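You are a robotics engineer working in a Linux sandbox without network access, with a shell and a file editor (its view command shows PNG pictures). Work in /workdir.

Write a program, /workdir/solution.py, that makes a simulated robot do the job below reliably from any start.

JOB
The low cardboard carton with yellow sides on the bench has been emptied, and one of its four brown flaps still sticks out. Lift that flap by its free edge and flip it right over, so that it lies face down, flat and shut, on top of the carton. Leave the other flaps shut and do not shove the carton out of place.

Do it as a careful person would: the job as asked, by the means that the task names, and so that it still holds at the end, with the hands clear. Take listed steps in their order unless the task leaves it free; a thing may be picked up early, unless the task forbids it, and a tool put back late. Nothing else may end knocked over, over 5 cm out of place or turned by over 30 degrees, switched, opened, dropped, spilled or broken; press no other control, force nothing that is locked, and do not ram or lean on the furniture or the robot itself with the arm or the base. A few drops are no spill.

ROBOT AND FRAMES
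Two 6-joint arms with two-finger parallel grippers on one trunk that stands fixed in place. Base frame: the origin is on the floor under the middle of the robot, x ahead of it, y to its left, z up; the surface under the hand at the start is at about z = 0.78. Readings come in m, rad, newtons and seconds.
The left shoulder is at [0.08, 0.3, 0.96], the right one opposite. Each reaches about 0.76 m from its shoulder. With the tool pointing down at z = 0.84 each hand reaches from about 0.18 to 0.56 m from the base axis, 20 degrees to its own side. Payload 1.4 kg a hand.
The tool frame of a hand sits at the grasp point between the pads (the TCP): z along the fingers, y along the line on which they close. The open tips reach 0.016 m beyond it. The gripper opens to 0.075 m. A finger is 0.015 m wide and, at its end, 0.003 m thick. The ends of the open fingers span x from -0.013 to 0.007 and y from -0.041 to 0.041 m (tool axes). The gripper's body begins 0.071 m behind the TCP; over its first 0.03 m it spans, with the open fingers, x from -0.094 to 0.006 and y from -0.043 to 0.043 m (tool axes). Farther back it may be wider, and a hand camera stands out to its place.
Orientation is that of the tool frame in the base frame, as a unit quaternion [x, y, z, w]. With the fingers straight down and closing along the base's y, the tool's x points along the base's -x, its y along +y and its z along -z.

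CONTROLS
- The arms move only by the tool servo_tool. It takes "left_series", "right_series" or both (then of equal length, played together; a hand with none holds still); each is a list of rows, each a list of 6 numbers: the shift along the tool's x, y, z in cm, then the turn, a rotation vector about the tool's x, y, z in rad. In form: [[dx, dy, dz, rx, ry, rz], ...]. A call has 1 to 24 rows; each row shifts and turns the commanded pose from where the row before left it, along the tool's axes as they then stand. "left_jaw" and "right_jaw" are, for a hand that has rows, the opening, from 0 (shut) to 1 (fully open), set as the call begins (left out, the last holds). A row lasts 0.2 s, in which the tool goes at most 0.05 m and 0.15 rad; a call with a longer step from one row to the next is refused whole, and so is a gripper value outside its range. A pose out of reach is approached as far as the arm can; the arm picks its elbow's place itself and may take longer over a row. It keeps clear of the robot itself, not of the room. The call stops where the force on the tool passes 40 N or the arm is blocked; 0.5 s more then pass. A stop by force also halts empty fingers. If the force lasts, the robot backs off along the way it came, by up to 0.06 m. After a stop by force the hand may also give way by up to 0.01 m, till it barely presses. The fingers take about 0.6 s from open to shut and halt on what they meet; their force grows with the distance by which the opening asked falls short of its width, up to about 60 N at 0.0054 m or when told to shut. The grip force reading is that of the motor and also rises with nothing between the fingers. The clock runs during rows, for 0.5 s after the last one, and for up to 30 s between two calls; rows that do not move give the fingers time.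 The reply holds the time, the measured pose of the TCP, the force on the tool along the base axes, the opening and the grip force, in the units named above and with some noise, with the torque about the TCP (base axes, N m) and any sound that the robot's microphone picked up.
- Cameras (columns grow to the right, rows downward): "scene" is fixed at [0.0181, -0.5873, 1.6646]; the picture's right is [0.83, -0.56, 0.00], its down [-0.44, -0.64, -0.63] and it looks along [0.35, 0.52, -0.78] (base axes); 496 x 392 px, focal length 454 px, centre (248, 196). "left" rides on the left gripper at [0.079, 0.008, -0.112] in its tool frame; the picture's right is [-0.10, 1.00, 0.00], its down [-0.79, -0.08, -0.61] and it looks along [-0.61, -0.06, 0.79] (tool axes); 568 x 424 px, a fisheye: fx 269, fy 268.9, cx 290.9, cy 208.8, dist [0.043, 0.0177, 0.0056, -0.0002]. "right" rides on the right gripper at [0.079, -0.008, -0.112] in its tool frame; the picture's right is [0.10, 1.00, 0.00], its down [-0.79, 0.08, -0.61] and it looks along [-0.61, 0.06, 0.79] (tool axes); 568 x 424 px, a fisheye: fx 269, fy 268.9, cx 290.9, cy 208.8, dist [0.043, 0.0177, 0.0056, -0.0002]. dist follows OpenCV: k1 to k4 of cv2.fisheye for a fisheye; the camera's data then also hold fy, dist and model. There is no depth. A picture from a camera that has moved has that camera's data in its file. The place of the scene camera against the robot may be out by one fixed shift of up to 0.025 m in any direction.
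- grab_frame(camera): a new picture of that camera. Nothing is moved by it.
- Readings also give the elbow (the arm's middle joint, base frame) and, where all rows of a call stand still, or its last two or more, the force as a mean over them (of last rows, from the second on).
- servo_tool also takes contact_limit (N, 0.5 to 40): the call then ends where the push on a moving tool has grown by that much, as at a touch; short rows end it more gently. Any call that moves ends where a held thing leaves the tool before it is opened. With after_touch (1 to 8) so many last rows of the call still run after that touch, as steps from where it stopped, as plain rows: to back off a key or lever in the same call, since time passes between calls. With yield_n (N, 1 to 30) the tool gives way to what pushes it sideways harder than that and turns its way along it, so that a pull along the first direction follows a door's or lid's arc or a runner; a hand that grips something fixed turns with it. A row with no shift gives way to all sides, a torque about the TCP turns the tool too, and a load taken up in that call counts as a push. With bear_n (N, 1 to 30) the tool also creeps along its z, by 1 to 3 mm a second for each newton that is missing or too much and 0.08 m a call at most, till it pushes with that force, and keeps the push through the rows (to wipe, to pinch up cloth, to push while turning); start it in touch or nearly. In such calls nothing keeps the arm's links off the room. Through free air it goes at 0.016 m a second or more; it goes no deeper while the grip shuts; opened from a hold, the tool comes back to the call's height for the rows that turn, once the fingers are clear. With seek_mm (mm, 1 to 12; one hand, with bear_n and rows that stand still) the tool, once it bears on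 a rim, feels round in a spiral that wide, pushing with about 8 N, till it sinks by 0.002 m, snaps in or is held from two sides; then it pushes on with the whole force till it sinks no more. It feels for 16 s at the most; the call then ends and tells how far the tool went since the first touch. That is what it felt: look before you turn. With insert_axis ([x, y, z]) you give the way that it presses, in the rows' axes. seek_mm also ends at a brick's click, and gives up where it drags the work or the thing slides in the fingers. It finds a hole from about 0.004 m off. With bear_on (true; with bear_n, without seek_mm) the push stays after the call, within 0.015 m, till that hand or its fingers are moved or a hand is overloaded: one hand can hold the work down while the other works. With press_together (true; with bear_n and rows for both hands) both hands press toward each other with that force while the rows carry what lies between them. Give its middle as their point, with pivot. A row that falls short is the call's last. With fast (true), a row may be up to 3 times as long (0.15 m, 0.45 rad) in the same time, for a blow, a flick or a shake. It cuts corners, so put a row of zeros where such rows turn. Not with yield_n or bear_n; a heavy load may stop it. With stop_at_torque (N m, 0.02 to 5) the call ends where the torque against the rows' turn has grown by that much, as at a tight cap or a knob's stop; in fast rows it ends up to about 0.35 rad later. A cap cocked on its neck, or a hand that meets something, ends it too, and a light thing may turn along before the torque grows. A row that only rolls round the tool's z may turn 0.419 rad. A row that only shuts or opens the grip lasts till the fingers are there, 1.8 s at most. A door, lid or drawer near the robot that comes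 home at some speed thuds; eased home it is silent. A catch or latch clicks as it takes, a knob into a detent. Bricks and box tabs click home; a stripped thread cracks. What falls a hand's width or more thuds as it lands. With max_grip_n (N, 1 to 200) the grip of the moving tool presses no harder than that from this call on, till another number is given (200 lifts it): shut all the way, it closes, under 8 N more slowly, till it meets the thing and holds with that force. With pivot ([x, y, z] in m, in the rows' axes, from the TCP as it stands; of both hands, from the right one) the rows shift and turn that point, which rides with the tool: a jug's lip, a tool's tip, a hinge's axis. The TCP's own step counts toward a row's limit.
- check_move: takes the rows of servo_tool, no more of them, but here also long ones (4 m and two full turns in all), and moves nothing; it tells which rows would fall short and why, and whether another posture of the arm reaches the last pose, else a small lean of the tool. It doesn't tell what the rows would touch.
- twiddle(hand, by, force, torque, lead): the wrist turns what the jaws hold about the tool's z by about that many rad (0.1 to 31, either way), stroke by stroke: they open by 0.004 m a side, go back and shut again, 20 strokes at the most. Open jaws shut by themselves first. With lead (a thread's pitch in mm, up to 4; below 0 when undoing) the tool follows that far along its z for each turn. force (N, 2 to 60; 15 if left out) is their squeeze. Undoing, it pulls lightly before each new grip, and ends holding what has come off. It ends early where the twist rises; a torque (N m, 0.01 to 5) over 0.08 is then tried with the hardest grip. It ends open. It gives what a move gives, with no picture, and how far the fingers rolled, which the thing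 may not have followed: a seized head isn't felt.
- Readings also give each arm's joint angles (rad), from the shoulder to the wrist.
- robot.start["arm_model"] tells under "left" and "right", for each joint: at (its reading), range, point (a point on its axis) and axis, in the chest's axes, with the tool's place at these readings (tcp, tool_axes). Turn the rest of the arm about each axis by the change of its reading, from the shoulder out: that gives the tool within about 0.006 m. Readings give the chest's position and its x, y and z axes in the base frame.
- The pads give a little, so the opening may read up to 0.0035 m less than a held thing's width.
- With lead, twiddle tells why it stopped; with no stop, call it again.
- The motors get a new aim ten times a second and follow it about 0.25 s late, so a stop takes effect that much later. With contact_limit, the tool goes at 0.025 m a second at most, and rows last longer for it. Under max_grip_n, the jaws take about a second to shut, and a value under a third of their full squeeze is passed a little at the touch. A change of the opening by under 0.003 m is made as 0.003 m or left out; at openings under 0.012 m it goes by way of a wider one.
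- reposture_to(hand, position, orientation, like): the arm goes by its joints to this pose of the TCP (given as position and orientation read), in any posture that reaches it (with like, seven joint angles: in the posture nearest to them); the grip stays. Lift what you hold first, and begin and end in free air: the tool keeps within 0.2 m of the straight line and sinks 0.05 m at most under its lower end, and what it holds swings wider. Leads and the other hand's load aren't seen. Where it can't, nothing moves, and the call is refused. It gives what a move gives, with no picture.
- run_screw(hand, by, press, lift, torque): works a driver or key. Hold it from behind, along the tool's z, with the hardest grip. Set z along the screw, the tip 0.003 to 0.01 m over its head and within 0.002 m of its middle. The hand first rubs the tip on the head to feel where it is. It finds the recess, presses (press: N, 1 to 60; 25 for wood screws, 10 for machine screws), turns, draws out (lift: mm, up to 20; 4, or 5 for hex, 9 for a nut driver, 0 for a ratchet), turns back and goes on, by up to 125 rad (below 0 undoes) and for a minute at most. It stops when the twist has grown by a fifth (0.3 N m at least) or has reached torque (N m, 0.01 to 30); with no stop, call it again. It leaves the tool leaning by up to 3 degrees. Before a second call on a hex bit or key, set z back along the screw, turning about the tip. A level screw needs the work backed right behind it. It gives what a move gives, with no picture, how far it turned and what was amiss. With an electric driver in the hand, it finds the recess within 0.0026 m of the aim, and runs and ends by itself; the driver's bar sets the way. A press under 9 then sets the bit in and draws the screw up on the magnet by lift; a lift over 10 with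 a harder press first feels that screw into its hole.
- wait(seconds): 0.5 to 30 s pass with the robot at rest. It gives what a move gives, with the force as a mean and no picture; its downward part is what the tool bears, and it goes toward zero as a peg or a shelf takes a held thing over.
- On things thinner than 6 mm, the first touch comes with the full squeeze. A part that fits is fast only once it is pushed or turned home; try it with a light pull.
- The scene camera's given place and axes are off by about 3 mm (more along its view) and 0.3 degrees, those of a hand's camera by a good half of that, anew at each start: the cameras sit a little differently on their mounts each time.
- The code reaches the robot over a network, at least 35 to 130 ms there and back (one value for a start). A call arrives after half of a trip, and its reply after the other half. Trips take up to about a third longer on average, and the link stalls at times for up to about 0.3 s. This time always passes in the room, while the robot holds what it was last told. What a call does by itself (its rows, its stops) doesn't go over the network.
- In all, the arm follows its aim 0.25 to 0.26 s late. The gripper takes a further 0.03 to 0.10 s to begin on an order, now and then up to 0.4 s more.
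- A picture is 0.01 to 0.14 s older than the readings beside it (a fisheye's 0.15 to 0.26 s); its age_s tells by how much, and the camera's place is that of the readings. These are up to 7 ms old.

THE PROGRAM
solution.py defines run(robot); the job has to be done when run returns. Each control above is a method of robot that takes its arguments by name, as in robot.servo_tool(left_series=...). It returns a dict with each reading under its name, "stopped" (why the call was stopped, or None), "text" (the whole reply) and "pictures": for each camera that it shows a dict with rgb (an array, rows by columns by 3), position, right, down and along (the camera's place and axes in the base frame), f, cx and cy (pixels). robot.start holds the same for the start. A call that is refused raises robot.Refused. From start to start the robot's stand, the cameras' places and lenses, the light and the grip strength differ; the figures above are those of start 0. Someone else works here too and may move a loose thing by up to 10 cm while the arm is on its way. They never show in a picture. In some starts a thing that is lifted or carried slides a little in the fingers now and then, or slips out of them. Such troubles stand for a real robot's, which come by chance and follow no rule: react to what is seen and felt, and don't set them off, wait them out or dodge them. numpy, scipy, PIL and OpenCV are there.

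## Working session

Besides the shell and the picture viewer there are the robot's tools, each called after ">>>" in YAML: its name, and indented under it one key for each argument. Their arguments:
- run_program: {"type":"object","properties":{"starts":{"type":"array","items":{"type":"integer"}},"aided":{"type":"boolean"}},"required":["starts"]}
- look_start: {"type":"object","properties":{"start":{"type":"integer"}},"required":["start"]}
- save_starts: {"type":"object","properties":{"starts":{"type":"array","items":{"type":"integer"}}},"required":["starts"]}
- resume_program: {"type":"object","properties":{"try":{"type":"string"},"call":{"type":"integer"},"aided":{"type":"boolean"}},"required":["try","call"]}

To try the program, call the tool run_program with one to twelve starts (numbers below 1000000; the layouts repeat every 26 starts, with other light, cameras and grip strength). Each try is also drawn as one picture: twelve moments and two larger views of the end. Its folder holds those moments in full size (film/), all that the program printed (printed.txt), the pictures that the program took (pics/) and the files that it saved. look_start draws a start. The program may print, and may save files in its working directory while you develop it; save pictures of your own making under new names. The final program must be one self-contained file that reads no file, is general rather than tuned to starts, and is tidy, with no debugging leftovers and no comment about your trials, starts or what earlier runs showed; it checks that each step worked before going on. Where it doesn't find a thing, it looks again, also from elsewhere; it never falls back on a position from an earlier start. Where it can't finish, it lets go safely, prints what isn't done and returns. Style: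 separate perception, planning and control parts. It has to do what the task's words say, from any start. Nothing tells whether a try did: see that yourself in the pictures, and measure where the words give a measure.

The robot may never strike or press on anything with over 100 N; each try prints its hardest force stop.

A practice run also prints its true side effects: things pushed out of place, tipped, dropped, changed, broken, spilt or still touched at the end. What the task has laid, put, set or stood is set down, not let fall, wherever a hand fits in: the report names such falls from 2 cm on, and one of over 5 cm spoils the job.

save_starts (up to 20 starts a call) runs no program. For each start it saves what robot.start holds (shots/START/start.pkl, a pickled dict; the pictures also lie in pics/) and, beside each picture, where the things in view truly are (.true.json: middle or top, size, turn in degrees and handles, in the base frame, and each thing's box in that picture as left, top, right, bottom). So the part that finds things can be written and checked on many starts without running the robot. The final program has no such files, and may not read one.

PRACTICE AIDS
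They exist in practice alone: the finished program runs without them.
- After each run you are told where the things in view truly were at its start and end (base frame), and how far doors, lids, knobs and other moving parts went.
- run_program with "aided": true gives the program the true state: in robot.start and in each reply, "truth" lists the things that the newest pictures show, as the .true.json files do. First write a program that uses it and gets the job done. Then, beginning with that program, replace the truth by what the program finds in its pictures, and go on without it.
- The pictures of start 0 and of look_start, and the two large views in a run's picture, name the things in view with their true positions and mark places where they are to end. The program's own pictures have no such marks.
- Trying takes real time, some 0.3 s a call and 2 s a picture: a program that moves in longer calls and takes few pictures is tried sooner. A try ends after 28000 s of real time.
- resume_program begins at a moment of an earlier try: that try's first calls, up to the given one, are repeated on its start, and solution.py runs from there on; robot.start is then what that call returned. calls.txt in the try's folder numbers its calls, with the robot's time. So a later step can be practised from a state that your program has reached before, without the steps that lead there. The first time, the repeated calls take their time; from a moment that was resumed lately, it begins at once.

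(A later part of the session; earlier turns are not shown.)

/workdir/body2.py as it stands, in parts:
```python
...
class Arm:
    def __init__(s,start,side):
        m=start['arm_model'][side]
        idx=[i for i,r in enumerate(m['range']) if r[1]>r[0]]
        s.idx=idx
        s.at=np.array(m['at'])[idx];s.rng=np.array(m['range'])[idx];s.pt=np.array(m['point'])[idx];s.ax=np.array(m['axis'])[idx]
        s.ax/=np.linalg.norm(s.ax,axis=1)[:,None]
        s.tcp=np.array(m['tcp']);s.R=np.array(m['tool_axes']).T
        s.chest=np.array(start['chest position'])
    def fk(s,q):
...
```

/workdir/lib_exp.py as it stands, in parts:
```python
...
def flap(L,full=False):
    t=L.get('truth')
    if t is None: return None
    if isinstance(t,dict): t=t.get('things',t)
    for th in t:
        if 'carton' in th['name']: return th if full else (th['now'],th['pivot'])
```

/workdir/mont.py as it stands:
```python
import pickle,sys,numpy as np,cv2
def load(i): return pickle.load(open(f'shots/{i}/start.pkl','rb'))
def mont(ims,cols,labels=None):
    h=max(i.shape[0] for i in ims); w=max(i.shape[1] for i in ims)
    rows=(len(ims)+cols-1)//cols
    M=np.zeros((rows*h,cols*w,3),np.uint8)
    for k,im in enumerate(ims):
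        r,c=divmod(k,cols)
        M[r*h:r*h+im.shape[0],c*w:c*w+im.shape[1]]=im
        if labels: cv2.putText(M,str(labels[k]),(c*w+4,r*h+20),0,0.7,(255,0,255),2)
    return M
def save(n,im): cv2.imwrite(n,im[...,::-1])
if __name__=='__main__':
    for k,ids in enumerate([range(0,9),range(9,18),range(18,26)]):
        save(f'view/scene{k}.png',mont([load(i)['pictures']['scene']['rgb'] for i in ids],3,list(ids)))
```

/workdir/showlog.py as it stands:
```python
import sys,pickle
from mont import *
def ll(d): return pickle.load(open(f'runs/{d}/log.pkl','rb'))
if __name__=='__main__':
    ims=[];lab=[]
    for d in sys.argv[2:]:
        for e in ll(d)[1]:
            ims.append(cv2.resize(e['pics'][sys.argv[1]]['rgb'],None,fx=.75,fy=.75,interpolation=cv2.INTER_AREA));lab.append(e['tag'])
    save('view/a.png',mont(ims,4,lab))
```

View /workdir/view/a.png

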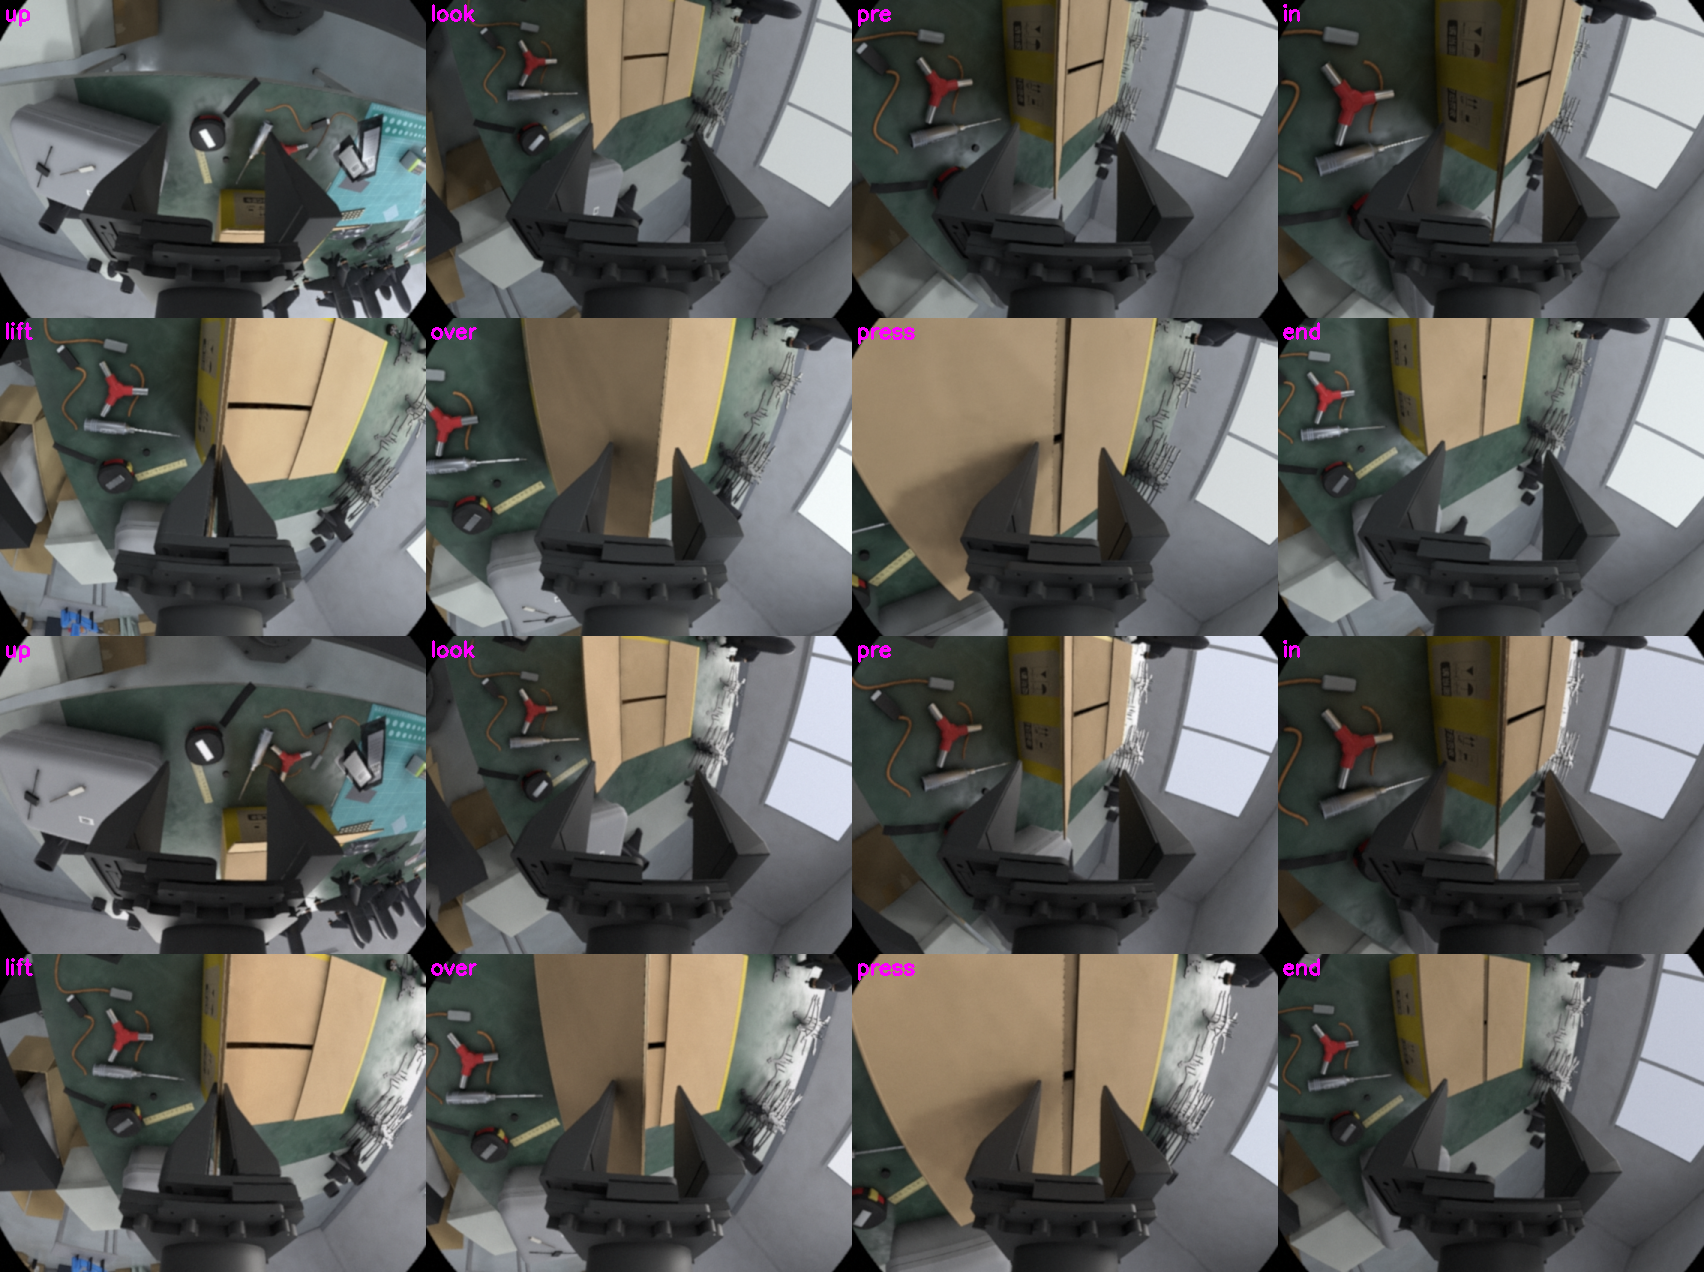

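>>> save_starts:
  starts: [126,127,128,129,130,131,132,133,134,135,136,137,138,139,140,141,142,143,144,145]

```text
shots/126: start.pkl, pics/000_scene.true.json, pics/000_right.true.json, pics/000_left.true.json
shots/127: start.pkl, pics/000_scene.true.json, pics/000_right.true.json, pics/000_left.true.json
shots/128: start.pkl, pics/000_scene.true.json, pics/000_right.true.json, pics/000_left.true.json
shots/129: start.pkl, pics/000_scene.true.json, pics/000_right.true.json, pics/000_left.true.json
shots/130: start.pkl, pics/000_scene.true.json, pics/000_right.true.json, pics/000_left.true.json
shots/131: start.pkl, pics/000_scene.true.json, pics/000_right.true.json, pics/000_left.true.json
shots/132: start.pkl, pics/000_scene.true.json, pics/000_right.true.json, pics/000_left.true.json
shots/133: start.pkl, pics/000_scene.true.json, pics/000_right.true.json, pics/000_left.true.json
shots/134: start.pkl, pics/000_scene.true.json, pics/000_right.true.json, pics/000_left.true.json
shots/135: start.pkl, pics/000_scene.true.json, pics/000_right.true.json, pics/000_left.true.json
shots/136: start.pkl, pics/000_scene.true.json, pics/000_right.true.json, pics/000_left.true.json
shots/137: start.pkl, pics/000_scene.true.json, pics/000_right.true.json, pics/000_left.true.json
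shots/138: start.pkl, pics/000_scene.true.json, pics/000_right.true.json, pics/000_left.true.json
shots/139: start.pkl, pics/000_scene.true.json, pics/000_right.true.json, pics/000_left.true.json
shots/140: start.pkl, pics/000_scene.true.json, pics/000_right.true.json, pics/000_left.true.json
shots/141: start.pkl, pics/000_scene.true.json, pics/000_right.true.json, pics/000_left.true.json
shots/142: start.pkl, pics/000_scene.true.json, pics/000_right.true.json, pics/000_left.true.json
shots/143: start.pkl, pics/000_scene.true.json, pics/000_right.true.json, pics/000_left.true.json
shots/144: start.pkl, pics/000_scene.true.json, pics/000_right.true.json, pics/000_left.true.json
shots/145: start.pkl, pics/000_scene.true.json, pics/000_right.true.json, pics/000_left.true.json
```

```bash
cd /workdir; cat > col.py <<'E'
from showlog import *
def warm(rgb):
    im=cv2.GaussianBlur(rgb.astype(np.float32),(0,0),0.8)
    r,g,b=im[...,0],im[...,1],im[...,2]
    w=(r-b)/(r+b+20)
    tint=(2*g-r-b)/(2*g+r+b+40)
    grey=(np.abs(tint)<0.02)&(np.abs(w)<0.11)&(g>30)&(g<235)
    cast=np.median(w[grey])
    return w-cast,cast
ims=[];lab=[]
pics=[(i,load(i)['pictures']['scene']) for i in [6,8,10,16,19,21,25,*range(126,146)]]
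pics+=[(e['tag'],e['pics']['right']) for d in ['005_start0','005_start2','005_start1'] for e in ll(d)[1] if e['tag'] in('look','pre','end')]
for i,p in pics:
    w,c=warm(p['rgb'])
    v=cv2.applyColorMap(np.clip((w+0.05)/0.35*255,0,255).astype(np.uint8),cv2.COLORMAP_TURBO)[...,::-1]
    ims.append(cv2.resize(v,(284,212),interpolation=cv2.INTER_AREA));lab.append(f'{i} {c:.2f}')
save('view/a.png',mont(ims,6,lab))
E
python3 col.py
```

```text
(no output)
```

View /workdir/view/a.png

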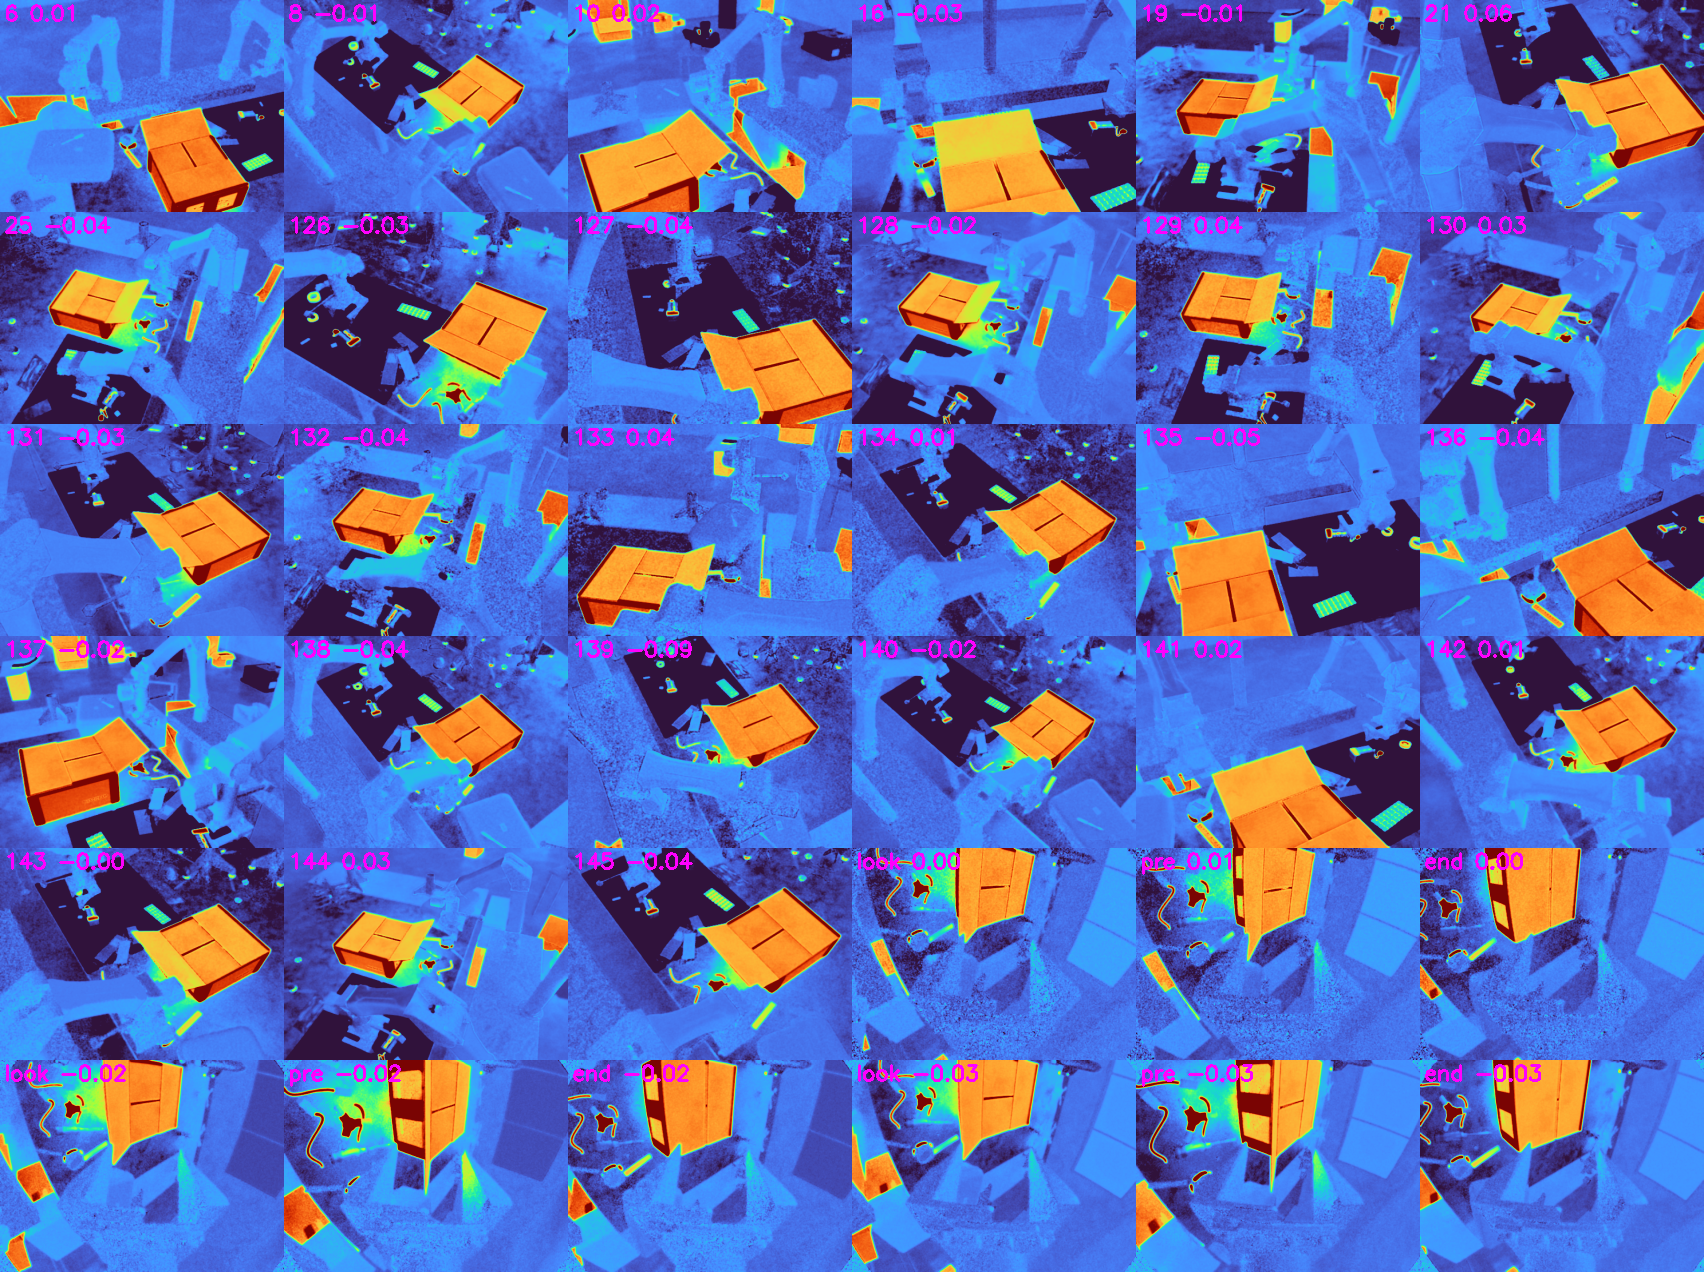

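```bash
cd /workdir; cat > p0_head.py <<'E'
"""Shut the carton's open flap.

The carton is found by fitting its outline to the scene and hand pictures. One
hand pinches the middle of the flap's free edge and swings it up about its
hinge as far as the wrist can follow. The jaws then ease, and the finger behind
the edge carries the flap on over the top and presses it flat.

Parts: geometry, perception, planning, control, and the job itself.
"""
from dataclasses import dataclass, replace

import cv2
import numpy as np
from scipy.spatial.transform import Rotation

# ------------------------------------------------------------------ geometry

BENCH_Z = 0.78
CARTON_DEPTH, CARTON_WIDTH, CARTON_HEIGHT = 0.264, 0.266, 0.126
FLAP_LENGTH = 0.127
FLAP_INNER, FLAP_OUTER = 0.001, 0.005   # the flap's two faces, off its hinge axis
SLOT_WIDTH = 0.009                      # gap between the two inner flaps
WIDE_OPEN = np.radians(150)
UP = np.array([0.0, 0.0, 1.0])


def unit(v):
    return v / np.linalg.norm(v, axis=-1, keepdims=True)


def turn(rotvec):
    return Rotation.from_rotvec(rotvec).as_matrix()


def turn_vector(matrix):
    return Rotation.from_matrix(matrix).as_rotvec()


@dataclass(frozen=True)
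class Carton:
    """Middle of the flap's hinge, heading from there across the top, and flap angle (0 is shut)."""
    hinge: np.ndarray
    yaw: float
    angle: float

    @classmethod
    def from_vector(cls, v):
        return cls(np.array(v[:3]), float(v[3]), float(v[4]))

    def vector(self):
        return np.r_[self.hinge, self.yaw, self.angle]

    def axes(self, angle=0.0):
        """Columns, for a flap at this angle: toward its free edge, along the hinge, out of its outer face."""
        cy, sy, ca, sa = np.cos(self.yaw), np.sin(self.yaw), np.cos(angle), np.sin(angle)
        return np.array([[cy * ca, -sy, -cy * sa], [sy * ca, cy, -sy * sa], [sa, 0.0, ca]])

    def place(self, points, on_flap):
        """Base-frame places of points given in the body's frame or, where on_flap, in the flap's."""
        return self.hinge + np.where(np.reshape(on_flap, (-1, 1)),
                                     points @ self.axes(self.angle).T, points @ self.axes().T)


E
cat > p1_perc.py <<'E'
# ---------------------------------------------------------------- perception

HALF = CARTON_WIDTH / 2
# Boxes that make up the carton: (lower corner, upper corner, turns with the flap).
BLOCKS = [
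    (np.array([0, -HALF, -CARTON_HEIGHT]), np.array([CARTON_DEPTH, HALF, 0]), False),
    (np.array([CARTON_DEPTH - FLAP_LENGTH, -HALF, 0]), np.array([CARTON_DEPTH, HALF, FLAP_OUTER]), False),
    (np.array([0, -HALF, FLAP_INNER]), np.array([FLAP_LENGTH, HALF, FLAP_OUTER]), True),
]
# Dark gaps in the top: (one end, other end, direction from the card into the gap).
GAP_EDGES = [
    ([0.01, SLOT_WIDTH / 2, 0], [CARTON_DEPTH - FLAP_LENGTH, SLOT_WIDTH / 2, 0], [0, -1, 0]),
    ([0.01, -SLOT_WIDTH / 2, 0], [CARTON_DEPTH - FLAP_LENGTH, -SLOT_WIDTH / 2, 0], [0, 1, 0]),
    ([CARTON_DEPTH - FLAP_LENGTH, -HALF, 0.002], [CARTON_DEPTH - FLAP_LENGTH, HALF, 0.002], [-1, 0, 0]),
]
OUTLINE, OVERLAP, GAP = range(3)   # kinds of edge: against the room, flap against carton, dark gap
EDGE_SPACING = 0.008
COARSE = 4                         # pixels to a cell of the coarse search


def cardboard_map(rgb):
    """How much each pixel looks like brown card or yellow tape (0 to 1), after taking out the colour cast."""
    r, g, b = np.moveaxis(cv2.GaussianBlur(rgb, (0, 0), 0.8), 2, 0)
    warmth = (2 * r - g - b) / (2 * r + g + b + 40)
    tint = (2 * g - r - b) / (2 * g + r + b + 40)
    grey = (np.abs(tint) < 0.02) & (np.abs(warmth) < 0.08) & (g > 30) & (g < 235)
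    if grey.any():
        warmth = warmth - np.median(warmth[grey])
    pale = np.clip((r - 200) / 50, 0, 1)   # brightly lit card loses colour
    return np.clip((warmth - 0.06 + 0.04 * pale) / (0.06 - 0.02 * pale), 0, 1)


class View:
    """A picture and its camera. The camera's error is a turn about `pivot` and a shift (six numbers)."""

    def __init__(self, picture, pivot=None):
        self.picture = picture
        self.on_hand = pivot is not None
        self.position = np.array(picture["position"], float)
        self.axes = np.array([picture["right"], picture["down"], picture["along"]], float).T
        self.pivot = np.array(pivot, float) if self.on_hand else self.position
        self.spread = np.repeat([0.07, 0.002] if self.on_hand else [0.005, 0.014], 3)
        rgb = np.asarray(picture["rgb"], np.float32)
        self.size = np.array(rgb.shape[1::-1])
        card = cardboard_map(rgb)
        self.layers = np.dstack([cv2.GaussianBlur(rgb, (0, 0), 0.7), card])
        self.cells = cv2.resize(card, tuple(self.size // COARSE), interpolation=cv2.INTER_AREA)

    def camera(self, error):
        rotation = turn(error[:3])
        return self.pivot + error[3:] + rotation @ (self.position - self.pivot), rotation @ self.axes

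    def project(self, points, error):
        position, axes = self.camera(error)
        p, lens = (points - position) @ axes, self.picture
        if lens.get("model") == "fisheye":
            radius = np.hypot(p[:, 0], p[:, 1]) + 1e-9
            a = np.minimum(np.arctan2(radius, p[:, 2]), 1.8)
            scale = a * np.polyval([*lens["dist"][::-1], 1], a * a) / radius
        else:
            scale = 1 / np.maximum(p[:, 2], 0.02)
        return p[:, :2] * scale[:, None] * [lens["f"], lens.get("fy", lens["f"])] + [lens["cx"], lens["cy"]]


def block_edges(low, high):
    """A box's edges: (one end, other end, the two faces that meet there as (axis, side))."""
    ends = np.array([low, high])
    for axis in range(3):
        j, k = (axis + 1) % 3, (axis + 2) % 3
        for sj in (0, 1):
            for sk in (0, 1):
                a, b = ends.copy()
                a[j] = b[j] = ends[sj, j]
                a[k] = b[k] = ends[sk, k]
                yield a, b, ((j, sj), (k, sk))


def points_along(a, b, spacing):
    count = max(1, int(np.linalg.norm(b - a) / spacing))
    return a + np.outer((np.arange(count) + 0.5) / count, b - a)


def first_hit(carton, eye, points):
    """Where the rays from eye through the points first enter the carton (1 is at the point, inf never)."""
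    nearest = np.full(len(points), np.inf)
    for low, high, on_flap in BLOCKS:
        axes = carton.axes(carton.angle * on_flap)
        origin, rays = (eye - carton.hinge) @ axes, (points - eye) @ axes + 1e-12
        t = np.array([(low - origin) / rays, (high - origin) / rays])
        enter, leave = t.min(0).max(1), t.max(0).min(1)
        nearest = np.where((enter <= leave) & (enter > 0), np.minimum(nearest, enter), nearest)
    return nearest


def expected_edges(carton, view, error):
    """Points on the edges that this view should show: (local place, on flap, kind, pixel, outward normal)."""
    eye, _ = view.camera(error)
    lines = [(np.array(a), np.array(b), np.array(out), False, GAP) for a, b, out in GAP_EDGES]
    for low, high, on_flap in BLOCKS:
        local_eye = (eye - carton.hinge) @ carton.axes(carton.angle * on_flap)
        facing = np.array([local_eye < low, local_eye > high])
        lines += [(a, b, (a + b - low - high) / 2, on_flap, OUTLINE) for a, b, faces in block_edges(low, high)
                  if sum(facing[side, axis] for axis, side in faces) == 1 and np.linalg.norm(b - a) > 0.01]
    parts = []
    for a, b, out, on_flap, kind in lines:
        p = points_along(a, b, EDGE_SPACING)
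        parts.append(np.c_[p, np.tile([*unit(b - a), *unit(out), on_flap, kind], (len(p), 1))])
    table = np.vstack(parts)
    local, on_flap, kind = table[:, :3], table[:, 9] > 0, table[:, 10].astype(int)
    points, ahead, outward = (carton.place(local + d, on_flap) for d in (0, 1e-3 * table[:, 3:6], table[:, 6:9]))
    across = unit(np.cross(ahead - points, points - eye))
    across *= np.sign(np.sum(across * (outward - points), axis=1, keepdims=True))
    distance = np.linalg.norm(points - eye, axis=1)
    beside = points + across * (2.5 * distance / view.picture["f"])[:, None]
    kind[(kind == OUTLINE) & np.isfinite(first_hit(carton, eye, beside))] = OVERLAP

    pixels = view.project(points, error)
    normals = unit((view.project(ahead, error) - pixels)[:, ::-1] * [1, -1] + 1e-12)
    normals *= np.sign(np.sum(normals * (view.project(beside, error) - pixels), axis=1, keepdims=True))
    keep = (1 - first_hit(carton, eye, points)) * distance < 0.0025
    keep &= np.all((pixels > 3) & (pixels < view.size - 4), axis=1) & (on_flap | (kind != OVERLAP))
    return local[keep], on_flap[keep], kind[keep], pixels[keep], normals[keep]


def find_edges(view, kind, pixels, normals, reach):
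    """Searches along each normal for its kind of edge: (offset in pixels, confidence from 0 to 1)."""
    steps = np.arange(-reach - 3, reach + 4)
    line = pixels[:, None] + steps[:, None] * normals[:, None]
    sideways = normals[:, None, ::-1] * [1.5, -1.5]
    profile = np.mean([cv2.remap(view.layers, (line + k * sideways).astype(np.float32), None, cv2.INTER_LINEAR,
                                 borderMode=cv2.BORDER_REPLICATE) for k in (-1, 0, 1)], axis=0)
    inner, outer = profile[:, 2:-4, :3], profile[:, 4:-2, :3]
    card_in, card_out = profile[:, :-6, 3], profile[:, 6:, 3]
    contrast = np.linalg.norm(inner - outer, axis=2)
    darkening = np.maximum((inner - outer).sum(axis=2), 0) / np.sqrt(3)
    strength = np.choose(kind[:, None], [contrast * np.clip(2 * (card_in - card_out), 0, 1),
                                         contrast * card_in * card_out, darkening * card_in])
    offsets = steps[3:-3]
    best = np.argmax(strength * np.exp(-0.5 * (offsets / (0.7 * reach)) ** 2), axis=1)
    best = np.clip(best, 1, len(offsets) - 2)
    before, peak, after = (strength[np.arange(len(best)), best + k] for k in (-1, 0, 1))
    fraction = np.clip(0.5 * (after - before) / np.maximum(2 * peak - before - after, 1e-3), -1, 1)
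    return offsets[best] + fraction, np.clip((peak - 4) / 12, 0, 1)


@dataclass
class Sighting:
    """A fit of the carton to some views, with each camera's error and how well each view bears it out."""
    carton: Carton
    errors: list
    found: np.ndarray      # edge points found where the fit puts them, for each view
    expected: np.ndarray

    @property
    def score(self):
        return self.found.sum() - 0.4 * (self.expected - self.found).sum()


def fit_edges(carton, views, errors, reaches=(14, 10, 7, 5, 4, 3, 3)):
    """Refines the carton and the cameras' errors together by robust least squares on the edges."""
    x = np.r_[carton.vector(), np.ravel(errors)]
    prior = np.r_[carton.vector(), np.zeros(6 * len(views))]
    prior[2] = BENCH_Z + CARTON_HEIGHT
    stiffness = np.r_[0.1, 0.1, 0.01, 0.3, 0.3, np.ravel([v.spread for v in views])] ** -2.0
    found, expected = np.zeros(len(views)), np.zeros(len(views))
    for reach in reaches:
        blocks, misses, weights = [], [], []
        for i, view in enumerate(views):
            own = np.r_[0:5, 5 + 6 * i:11 + 6 * i]
            local, on_flap, kind, pixels, normals = expected_edges(Carton.from_vector(x), view, x[own[5:]])
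            found[i], expected[i] = 0, len(local)
            if not len(local):
                continue
            offset, confidence = find_edges(view, kind, pixels, normals, reach)
            found[i] = np.sum(confidence * np.exp(-0.5 * (offset / 1.5) ** 2))
            jacobian = np.zeros((len(local), len(x)))
            for column, nudged in zip(own, x[own] + 1e-4 * np.eye(len(own))):
                moved = view.project(Carton.from_vector(nudged).place(local, on_flap), nudged[5:])
                jacobian[:, column] = np.sum((moved - pixels) * normals, axis=1) / 1e-4
            blocks.append(jacobian)
            misses.append(offset)
            weights.append(confidence)
        if not blocks:
            break
        jacobian, miss, weight = np.vstack(blocks), np.concatenate(misses), np.concatenate(weights)
        step = np.zeros(len(x))
        for scale in np.geomspace(reach, max(0.8, reach / 5), 4):
            w = 0.25 * weight / (1 + ((miss - jacobian @ step) / scale) ** 2) ** 2
            step = np.linalg.solve(jacobian.T @ (w[:, None] * jacobian) + np.diag(stiffness),
                                   jacobian.T @ (w * miss) + stiffness * (prior - x))
        x = x + step
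        x[4] = np.clip(x[4], -0.05, np.pi)
    return Sighting(Carton.from_vector(x), list(x[5:].reshape(-1, 6)), found, expected)


HULLS = [(np.vstack([np.linspace(a, b, 4) for a, b, _ in block_edges(low, high)]), on_flap)
         for low, high, on_flap in BLOCKS[::2]]


def coverage(carton, view, error):
    """Card-coloured area inside the carton's silhouette, less a share of the rest of that silhouette."""
    mask = np.zeros(view.cells.shape, np.uint8)
    for points, on_flap in HULLS:
        cells = (view.project(carton.place(points, on_flap), error) + 0.5) / COARSE - 0.5
        cv2.fillConvexPoly(mask, cv2.convexHull(np.int32(np.clip(cells, -999, 999) * 16)), 1, shift=4)
    return float(np.sum(view.cells[mask > 0] - 0.3))


def climb(merit, x, steps, halvings=3):
    """Pattern search for the highest merit."""
    best, moves = merit(x), np.vstack([np.diag(steps), -np.diag(steps)])
    moves = moves[moves.any(axis=1)]
    for _ in range(halvings + 1):
        for _ in range(15):
            values = [merit(x + move) for move in moves]
            if max(values) <= best:
                break
            best, x = max(values), x + moves[np.argmax(values)]
        moves = moves / 2
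    return x


def search_bench(view, error, angle):
    """Rough places of the carton anywhere on the bench, from one view."""
    def merit(x):
        return coverage(Carton.from_vector(x), view, error)

    guesses = []
    for yaw in np.radians([0, -25, 25]):
        grid = [np.array([x, y, BENCH_Z + CARTON_HEIGHT, yaw, angle])
                for x in np.arange(0.3, 0.8, 0.07) for y in np.arange(-0.56, 0.6, 0.07)]
        guesses.append(Carton.from_vector(climb(merit, max(grid, key=merit), [0.03, 0.03, 0, 0.12, 0])))
    return guesses


def aim_hand_view(carton, view, error):
    """The hand camera's error, roughly, that lays the carton's silhouette over the picture's."""
    return climb(lambda e: coverage(carton, view, e), error, [0.03, 0.03, 0.03, 0, 0, 0], 2)


E
cat > t_scene.py <<'E'
exec(open('p0_head.py').read()+open('p1_perc.py').read())
from mont import *
import json,time,os
np.set_printoptions(precision=1,suppress=True,linewidth=200)
def overlay(v,c,e):
    im=cv2.resize(v.picture['rgb'],None,fx=2,fy=2,interpolation=cv2.INTER_CUBIC)
    l,f,k,px,n=expected_edges(c,v,e)
    if len(l):
        off,conf=find_edges(v,k,px,n,3)
        for p,kk,o,cf in zip(px,k,off,conf):
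            ok=cf*np.exp(-.5*(o/1.5)**2)>.5
            cv2.circle(im,tuple(np.int32((p*2+.5)*16)),24,[(0,255,0),(0,255,255),(0,80,255)][kk] if ok else (255,0,0),-1,shift=4)
    return im
if __name__=='__main__':
  ims=[];lab=[]
  for i in sorted(map(int,os.listdir('shots'))):
    s=load(i);t=[th for c in('scene','right','left') for th in json.load(open(f'shots/{i}/pics/000_{c}.true.json'))['things'] if th['name']=='right carton flap'][0]
    t0=time.time()
    v=View(s['pictures']['scene']);gs=search_bench(v,np.zeros(6),WIDE_OPEN)
    fs=[fit_edges(g,[v],[np.zeros(6)]) for g in gs];f=max(fs,key=lambda f:f.score);c=f.carton
    print(i,(c.hinge-t['pivot'])*1000,np.degrees([c.yaw,c.angle]),f.found,f.expected,np.array([g.score for g in fs]),f.errors[0][3:]*1000,round(time.time()-t0,1))
    if i in(0,9,19,20,133,137): ims.append(overlay(v,c,f.errors[0]));lab.append(i)
  save('view/a.png',cv2.resize(mont(ims,3,lab),None,fx=.65,fy=.65,interpolation=cv2.INTER_AREA))
E
python3 t_scene.py
```

```text
0 [18.6 -0.5  2.5] [  0.3 151.3] [189.7] [283.] [152.4 152.4 152.4] [ 0.2  0.  -4.9] 0.1
1 [15.4  4.7  0.1] [  0.2 150.8] [248.5] [280.] [235.9 235.9 235.9] [ 0.   0.  -0.1] 0.1
2 [21.4  8.  -1.5] [  0.3 151.6] [227.2] [288.] [202.9 202.9 202.9] [-0.2  0.   2.9] 0.1
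3 [-14.1  -5.5   2.4] [ -0.3 150.5] [142.2] [147.] [140.3 140.3 140.3] [-0.1  0.  -4.8] 0.1
4 [-9.8  8.1  2.1] [ -0.2 147.4] [243.6] [284.] [227.4 227.5 227.4] [ 0.1  0.1 -4.1] 0.1
5 [17.6 10.7  1.5] [  0.1 151.6] [230.1] [263.] [216.9 217.  216.9] [ 0.1  0.1 -2.9] 0.1
6 [-11.8   7.9   0.7] [  0.2 147.5] [183.5] [191.] [180.6 180.6 180.6] [-0.   0.  -1.4] 0.1
7 [ 1.2 12.9  4.6] [  0.1 149.2] [241.3] [283.] [224.6 224.7 224.6] [ 0.3  0.1 -9. ] 0.1
8 [15.2  0.6  0.2] [  0.  149.6] [224.] [280.] [201.6 201.5 201.6] [ 0.1 -0.1 -0.5] 0.1
9 [-2.7  5.9  0.7] [  0.1 150.3] [139.4] [143.] [138. 138. 138.] [-0.1  0.  -1.3] 0.1
10 [9.2 0.5 2.9] [  0.3 151. ] [214.8] [237.] [205.4 205.5 205.9] [-0.1 -0.2 -5.7] 0.1
11 [ 11.  -14.6   1.2] [ -0.2 150.4] [227.6] [294.] [200.9 201.1 200.9] [-0.  -0.1 -2.4] 0.1
12 [4.9 4.2 1.3] [  0.1 151.2] [251.6] [279.] [240.6 240.6 240.6] [-0.  -0.1 -2.6] 0.1
13 [-4.2 -7.4  2.1] [ -0. 151.] [135.3] [152.] [128.6 128.6 128.6] [-0.4 -0.1 -4.1] 0.1
14 [ 9.3 -3.4  2. ] [ -0.1 148.4] [256.1] [286.] [244.1 244.1 244.1] [ 0.1 -0.1 -3.9] 0.1
15 [15.2 16.5 -0.3] [ -0.  150.7] [244.] [279.] [229.9 229.9 230. ] [-0.1 -0.2  0.6] 0.1
16 [-4.2  4.3  3.5] [ -0.3 150.7] [134.3] [138.] [132.9 132.9 132.9] [-0.1  0.1 -6.9] 0.1
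17 [-1.9 13.9  2.9] [ -0.3 148. ] [245.9] [282.] [231.5 231.5 231.5] [ 0.3  0.1 -5.7] 0.1
18 [15.6  0.9  0.2] [ -0.2 150.7] [235.7] [279.] [218.4 218.4 218.4] [-0.   0.1 -0.5] 0.1
19 [ 9.2 -4.6  2. ] [  0.1 148.3] [234.5] [294.] [209.7 209.7 210.7] [ 0.5 -0.9 -3.9] 0.1
20 [13.  11.4  1. ] [  0.3 150.3] [215.6] [309.] [178.2 -63.3 178.2] [ 0.2 -0.  -2. ] 0.1
21 [14.8 19.9  2.5] [  0.  151.6] [228.2] [268.] [212.3 212.3 212.3] [ 0.1 -0.  -5. ] 0.1
22 [-12.6  -2.4   2.8] [  0.1 150.3] [138.6] [157.] [131.3 131.2 131.3] [-0.1 -0.  -5.4] 0.1
23 [22.8 18.1 -1.2] [  0.2 151.6] [236.1] [280.] [218.5 218.5 218.5] [-0.   0.4  2.3] 0.1
24 [-0.3  1.7  1.3] [ -0.1 150.5] [219.4] [271.] [198.8 198.8 198.8] [ 0.1 -0.  -2.5] 0.1
25 [13.4 -3.5 -0.3] [ -0.  148.7] [255.] [285.] [243. 243. 243.] [0.1 0.3 0.5] 0.1
126 [17.1  7.2 -0.8] [  0.  151.7] [237.1] [287.] [217.1 217.1 217.1] [-0.1  0.5  1.6] 0.1
127 [ 1.3 10.9  0. ] [  0.2 151.6] [209.4] [237.] [198.3 198.4 198.4] [-0. -0. -0.] 0.1
128 [13.3 -2.1  3.8] [ -0.3 150. ] [251.4] [287.] [236.9 237.2 236.9] [ 0.1  1.1 -7.5] 0.1
129 [-0.9 -4.8  3.3] [  0.1 149.2] [259.7] [284.] [250. 250. 250.] [ 0.1 -0.1 -6.5] 0.1
130 [-0.1  3.6  2.6] [  0.3 148.4] [216.6] [289.] [187.7 187.7 187.7] [ 0.2 -0.1 -5.1] 0.1
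131 [ 3.9 13.4  3. ] [  0.3 150.1] [234.9] [284.] [215.2 215.2 215.3] [ 0.2 -0.  -6. ] 0.1
132 [-4.  -5.7  4.9] [ -0.1 147.9] [267.3] [289.] [258.5 258.6 258.6] [ 0.3 -0.1 -9.7] 0.1
133 [  2.6 -14.3   1.1] [  0.2 151.6] [212.7] [287.] [183. 183. 183.] [ 0.  -0.3 -2.1] 0.1
134 [15.8  4.5  1.8] [  0.2 150.9] [253.4] [281.] [242.3 242.3 242.3] [ 0.  -0.1 -3.6] 0.1
135 [-13.9  -3.3   1.2] [  0.2 151.3] [133.7] [136.] [132.8 132.8  64.6] [-0.  -0.  -2.4] 0.1
136 [-13.6  13.5   2.5] [ -0.8 151.2] [125.3] [135.] [121.4 121.4 121.4] [-0.1  0.1 -4.9] 0.1
137 [2.9 1.4 4.3] [ -0.  149.6] [220.9] [255.] [207.3 207.3 207.3] [-0.  -0.3 -8.4] 0.1
138 [-4.5  5.1 -1. ] [ -0. 149.] [234.3] [280.] [216.  216.1 216. ] [ 0.1 -0.1  2. ] 0.1
139 [12.2 19.8  1.8] [ -0. 151.] [245.9] [280.] [232.2 232.2 232.2] [ 0.   0.  -3.6] 0.1
140 [19.1  4.  -0.6] [  0.2 150.8] [240.8] [280.] [225.1 225.1 225.1] [-0.1 -0.1  1.2] 0.1
141 [-7.1  1.5 -1.8] [ -0.5 151. ] [130.8] [135.] [129.1 129.1 129.1] [ 0.2 -0.1  3.5] 0.1
142 [ 9.3 -1.1 -0.8] [ -0.2 149.3] [255.4] [280.] [245.6 245.6 245.6] [-0.  -0.1  1.5] 0.1
143 [ 1.1 10.2  2.3] [ -0.  148.2] [243.3] [280.] [228.7 228.6 228.7] [ 0.1  0.  -4.6] 0.1
144 [-4.7  0.1  3.4] [ -0.1 147.5] [261.5] [288.] [250.9 250.9 251. ] [ 0.2 -0.1 -6.6] 0.1
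145 [12.5  1.9  1.3] [ -0.1 150.9] [239.1] [278.] [223.5 223.5 223.5] [ 0.1  0.  -2.6] 0.1
```

View /workdir/view/a.png

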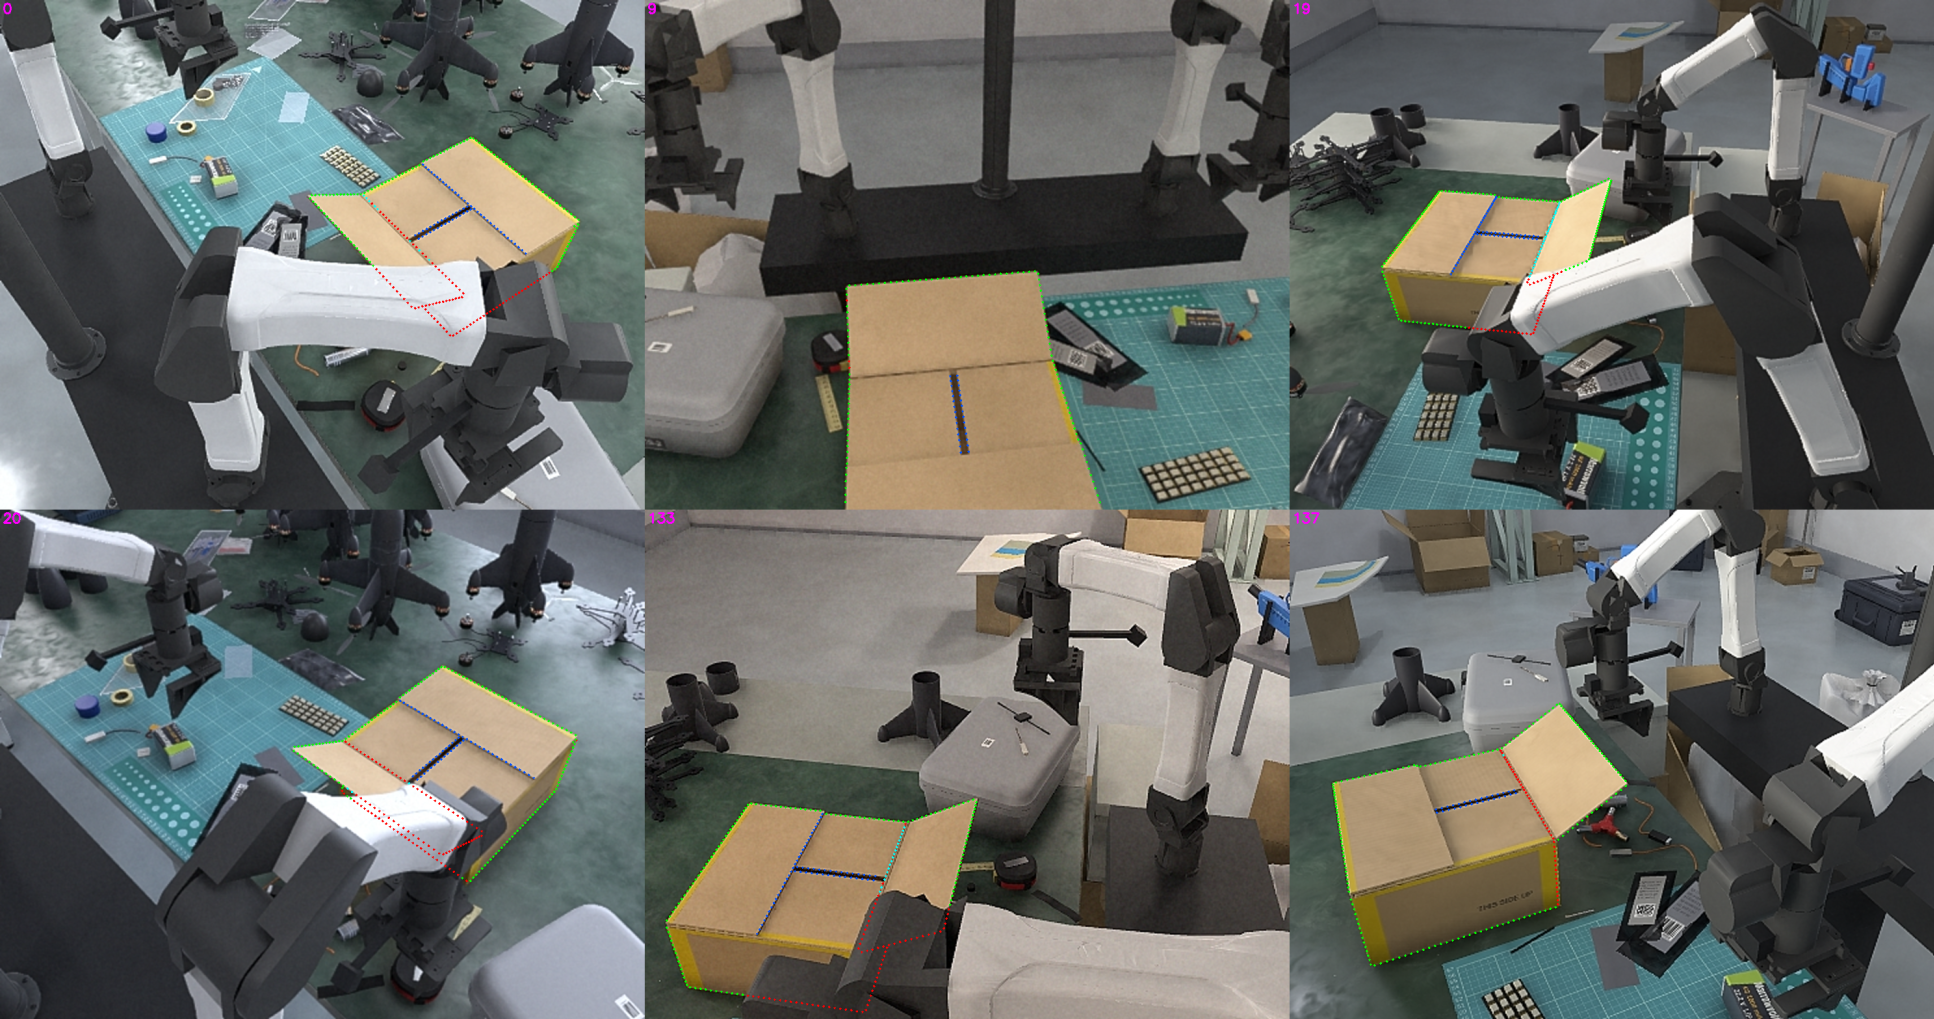

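```bash
cd /workdir; cat > t_joint.py <<'E'
exec(open('t_scene.py').read().split("if __name__")[0])
from showlog import ll
import sys
ims=[];lab=[]
for d in sys.argv[1:]:
    errs=[np.zeros(6),np.zeros(6)]
    for e in ll(d)[1][1:]:
        t=e['truth']['right carton flap'];yaw=np.arctan2(t['axis'][0],-t['axis'][1])
        vs=[View(e['pics']['scene']),View(e['pics']['right'],e['read']['right_position'])]
        c=Carton(np.array(t['pivot']),yaw,np.radians(t['now']))
        errs[1]=aim_hand_view(c,vs[1],errs[1])
        f=fit_edges(c,vs,errs);errs=f.errors;c=f.carton
        R=Rotation.from_quat(e['read']['right_orientation']).as_matrix()
        print(d,f"{e['tag']:6}",(c.hinge-t['pivot'])*1000,np.degrees([c.yaw-yaw,c.angle-np.radians(t['now'])]),f.found,f.expected,'sc',errs[0][3:]*1000,'hand',np.degrees(errs[1][:3]),'tool',np.degrees(R.T@errs[1][:3]))
        if d==sys.argv[-1]: ims.append(overlay(vs[1],c,errs[1])[:640,200:1000]);lab.append(e['tag'])
save('view/a.png',cv2.resize(mont(ims[:4]+ims[5:],3,lab[:4]+lab[5:]),None,fx=.75,fy=.75,interpolation=cv2.INTER_AREA))
E
python3 t_joint.py 005_start0 005_start2 005_start1
```

```text
005_start0 look   [ 3.1 -5.6 -7.3] [ 0.1 -0.2] [233.2 172.2] [284. 213.] sc [ -9.1  -4.1 -16.5] hand [ 1.1 -2.3 -2.8] tool [-2.3 -1.3  2.8]
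005_start0 pre    [ 0.4 -5.7 -4.3] [ 0.  -2.6] [229.1 205.1] [284. 244.] sc [ -3.3  -1.6 -15.3] hand [ 1.2 -2.9 -2.9] tool [-2.9 -1.6  2.8]
005_start0 in     [ 0.4 -1.1 -5.3] [ 0.2 -1.7] [249.  196.5] [284. 236.] sc [ -6.    1.6 -15.4] hand [ 1.4 -2.7 -2.7] tool [-2.7 -1.5  2.6]
005_start0 lift   [ 2.4 -1.3  5.2] [0.1 2. ] [223.4 185.3] [304. 251.] sc [ -5.1   3.6 -12.5] hand [-1.4 -4.  -2.4] tool [-4.  -1.9  2. ]
005_start0 over   [ 4.3 -2.1  0.3] [0.3 3.3] [146.5 132.4] [246. 162.] sc [  1.5   4.8 -20.6] hand [-0.4 -3.6 -2.4] tool [-3.6 -1.   2.1]
005_start0 press  [ 1.9  0.8 -1.5] [ 0.5 -2.9] [148.  106.8] [301. 165.] sc [ -1.6   7.5 -21.6] hand [-0.  -3.4 -2.3] tool [-3.4 -0.9  2. ]
005_start0 end    [ 4.5  3.2 -2.2] [0.3 4.9] [193.8 154.9] [242. 169.] sc [ -1.    8.5 -20.7] hand [ 1.6 -3.4 -2.3] tool [-3.4 -0.6  2.7]
005_start2 look   [13.6  3.  -7.5] [0.2 1.2] [196.3 203.3] [288. 224.] sc [-8.  -4.9 -2. ] hand [ 4.9  0.7 -1.4] tool [0.7 2.4 4.5]
005_start2 pre    [5.  4.5 2.3] [ 0.5 -0.8] [230.3 205.6] [288. 256.] sc [-9.7 -3.1  5.3] hand [ 4.4 -0.1 -0.4] tool [-0.1  2.   3.9]
005_start2 in     [3.5 3.  0.4] [0.3 0.4] [230.1 165.6] [288. 226.] sc [-15.3  -5.1   5.4] hand [ 4.6 -0.6 -0.2] tool [-0.6  2.2  4. ]
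005_start2 lift   [2.6 3.6 3.2] [-0.2  1.9] [174.4 180.7] [315. 253.] sc [-12.5  -6.3  -1. ] hand [ 3.3 -1.2 -4.5] tool [-1.3  2.1  5.2]
005_start2 over   [2.9 5.4 0. ] [0.1 4.9] [143.2 117.9] [250. 160.] sc [-6.3 -4.1 -7.7] hand [ 4.3 -0.6 -3.2] tool [-0.6  2.6  4.7]
005_start2 press  [ 1.   9.6 -2.7] [-0.   6.1] [153.6  81. ] [250. 111.] sc [-8.3 -0.3 -8.5] hand [ 4.9 -0.3 -2.6] tool [-0.3  2.6  4.8]
005_start2 end    [2.3 7.4 1.5] [0.  4.5] [143.8 154.3] [284. 183.] sc [-7.2 -2.1 -5.4] hand [ 5.1 -0.4 -1.2] tool [-0.4  2.7  4.5]
005_start1 look   [ 0.8  1.6 -6.4] [-0.1 -2.4] [215.2 177.5] [281. 207.] sc [-3.6 -0.7 -8.2] hand [ 0.6  1.1 -1.6] tool [ 1.1 -0.7  1.5]
005_start1 pre    [-5.1  3.5  2.6] [ 0.2 -2. ] [240.6 203.5] [281. 238.] sc [-9.9  0.8  0.7] hand [ 0.3  0.5 -1.7] tool [ 0.4 -1.4  1.1]
005_start1 in     [-3.8  3.4  4. ] [0.2 0.7] [248.9 187.7] [280. 237.] sc [-18.2  -2.3   3.9] hand [ 0.7  0.3 -1.5] tool [ 0.4 -0.9  1.4]
005_start1 lift   [0.3 4.3 6.7] [0.1 1.9] [181.5 181.7] [311. 249.] sc [-4.6  4.2 -7.9] hand [-0.3 -0.8 -1.5] tool [-0.8 -0.7  1.4]
005_start1 over   [-1.4  2.1  1.8] [-0.   2.4] [148.3  78.1] [245. 115.] sc [ -2.5   1.5 -12. ] hand [ 0.3  0.7 -1.8] tool [ 0.7 -0.7  1.6]
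005_start1 press  [-1.2  4.7 -0.2] [0.1 5.7] [148.3  80.5] [243. 107.] sc [-6.4  4.  -7.3] hand [ 1.1  1.  -0.8] tool [0.9 0.2 1.4]
005_start1 end    [0.  6.8 5.2] [0.2 4.9] [192.  147.3] [275. 164.] sc [-4.   6.7 -8.1] hand [ 0.8 -0.1 -1. ] tool [-0.1 -0.2  1.2]
```

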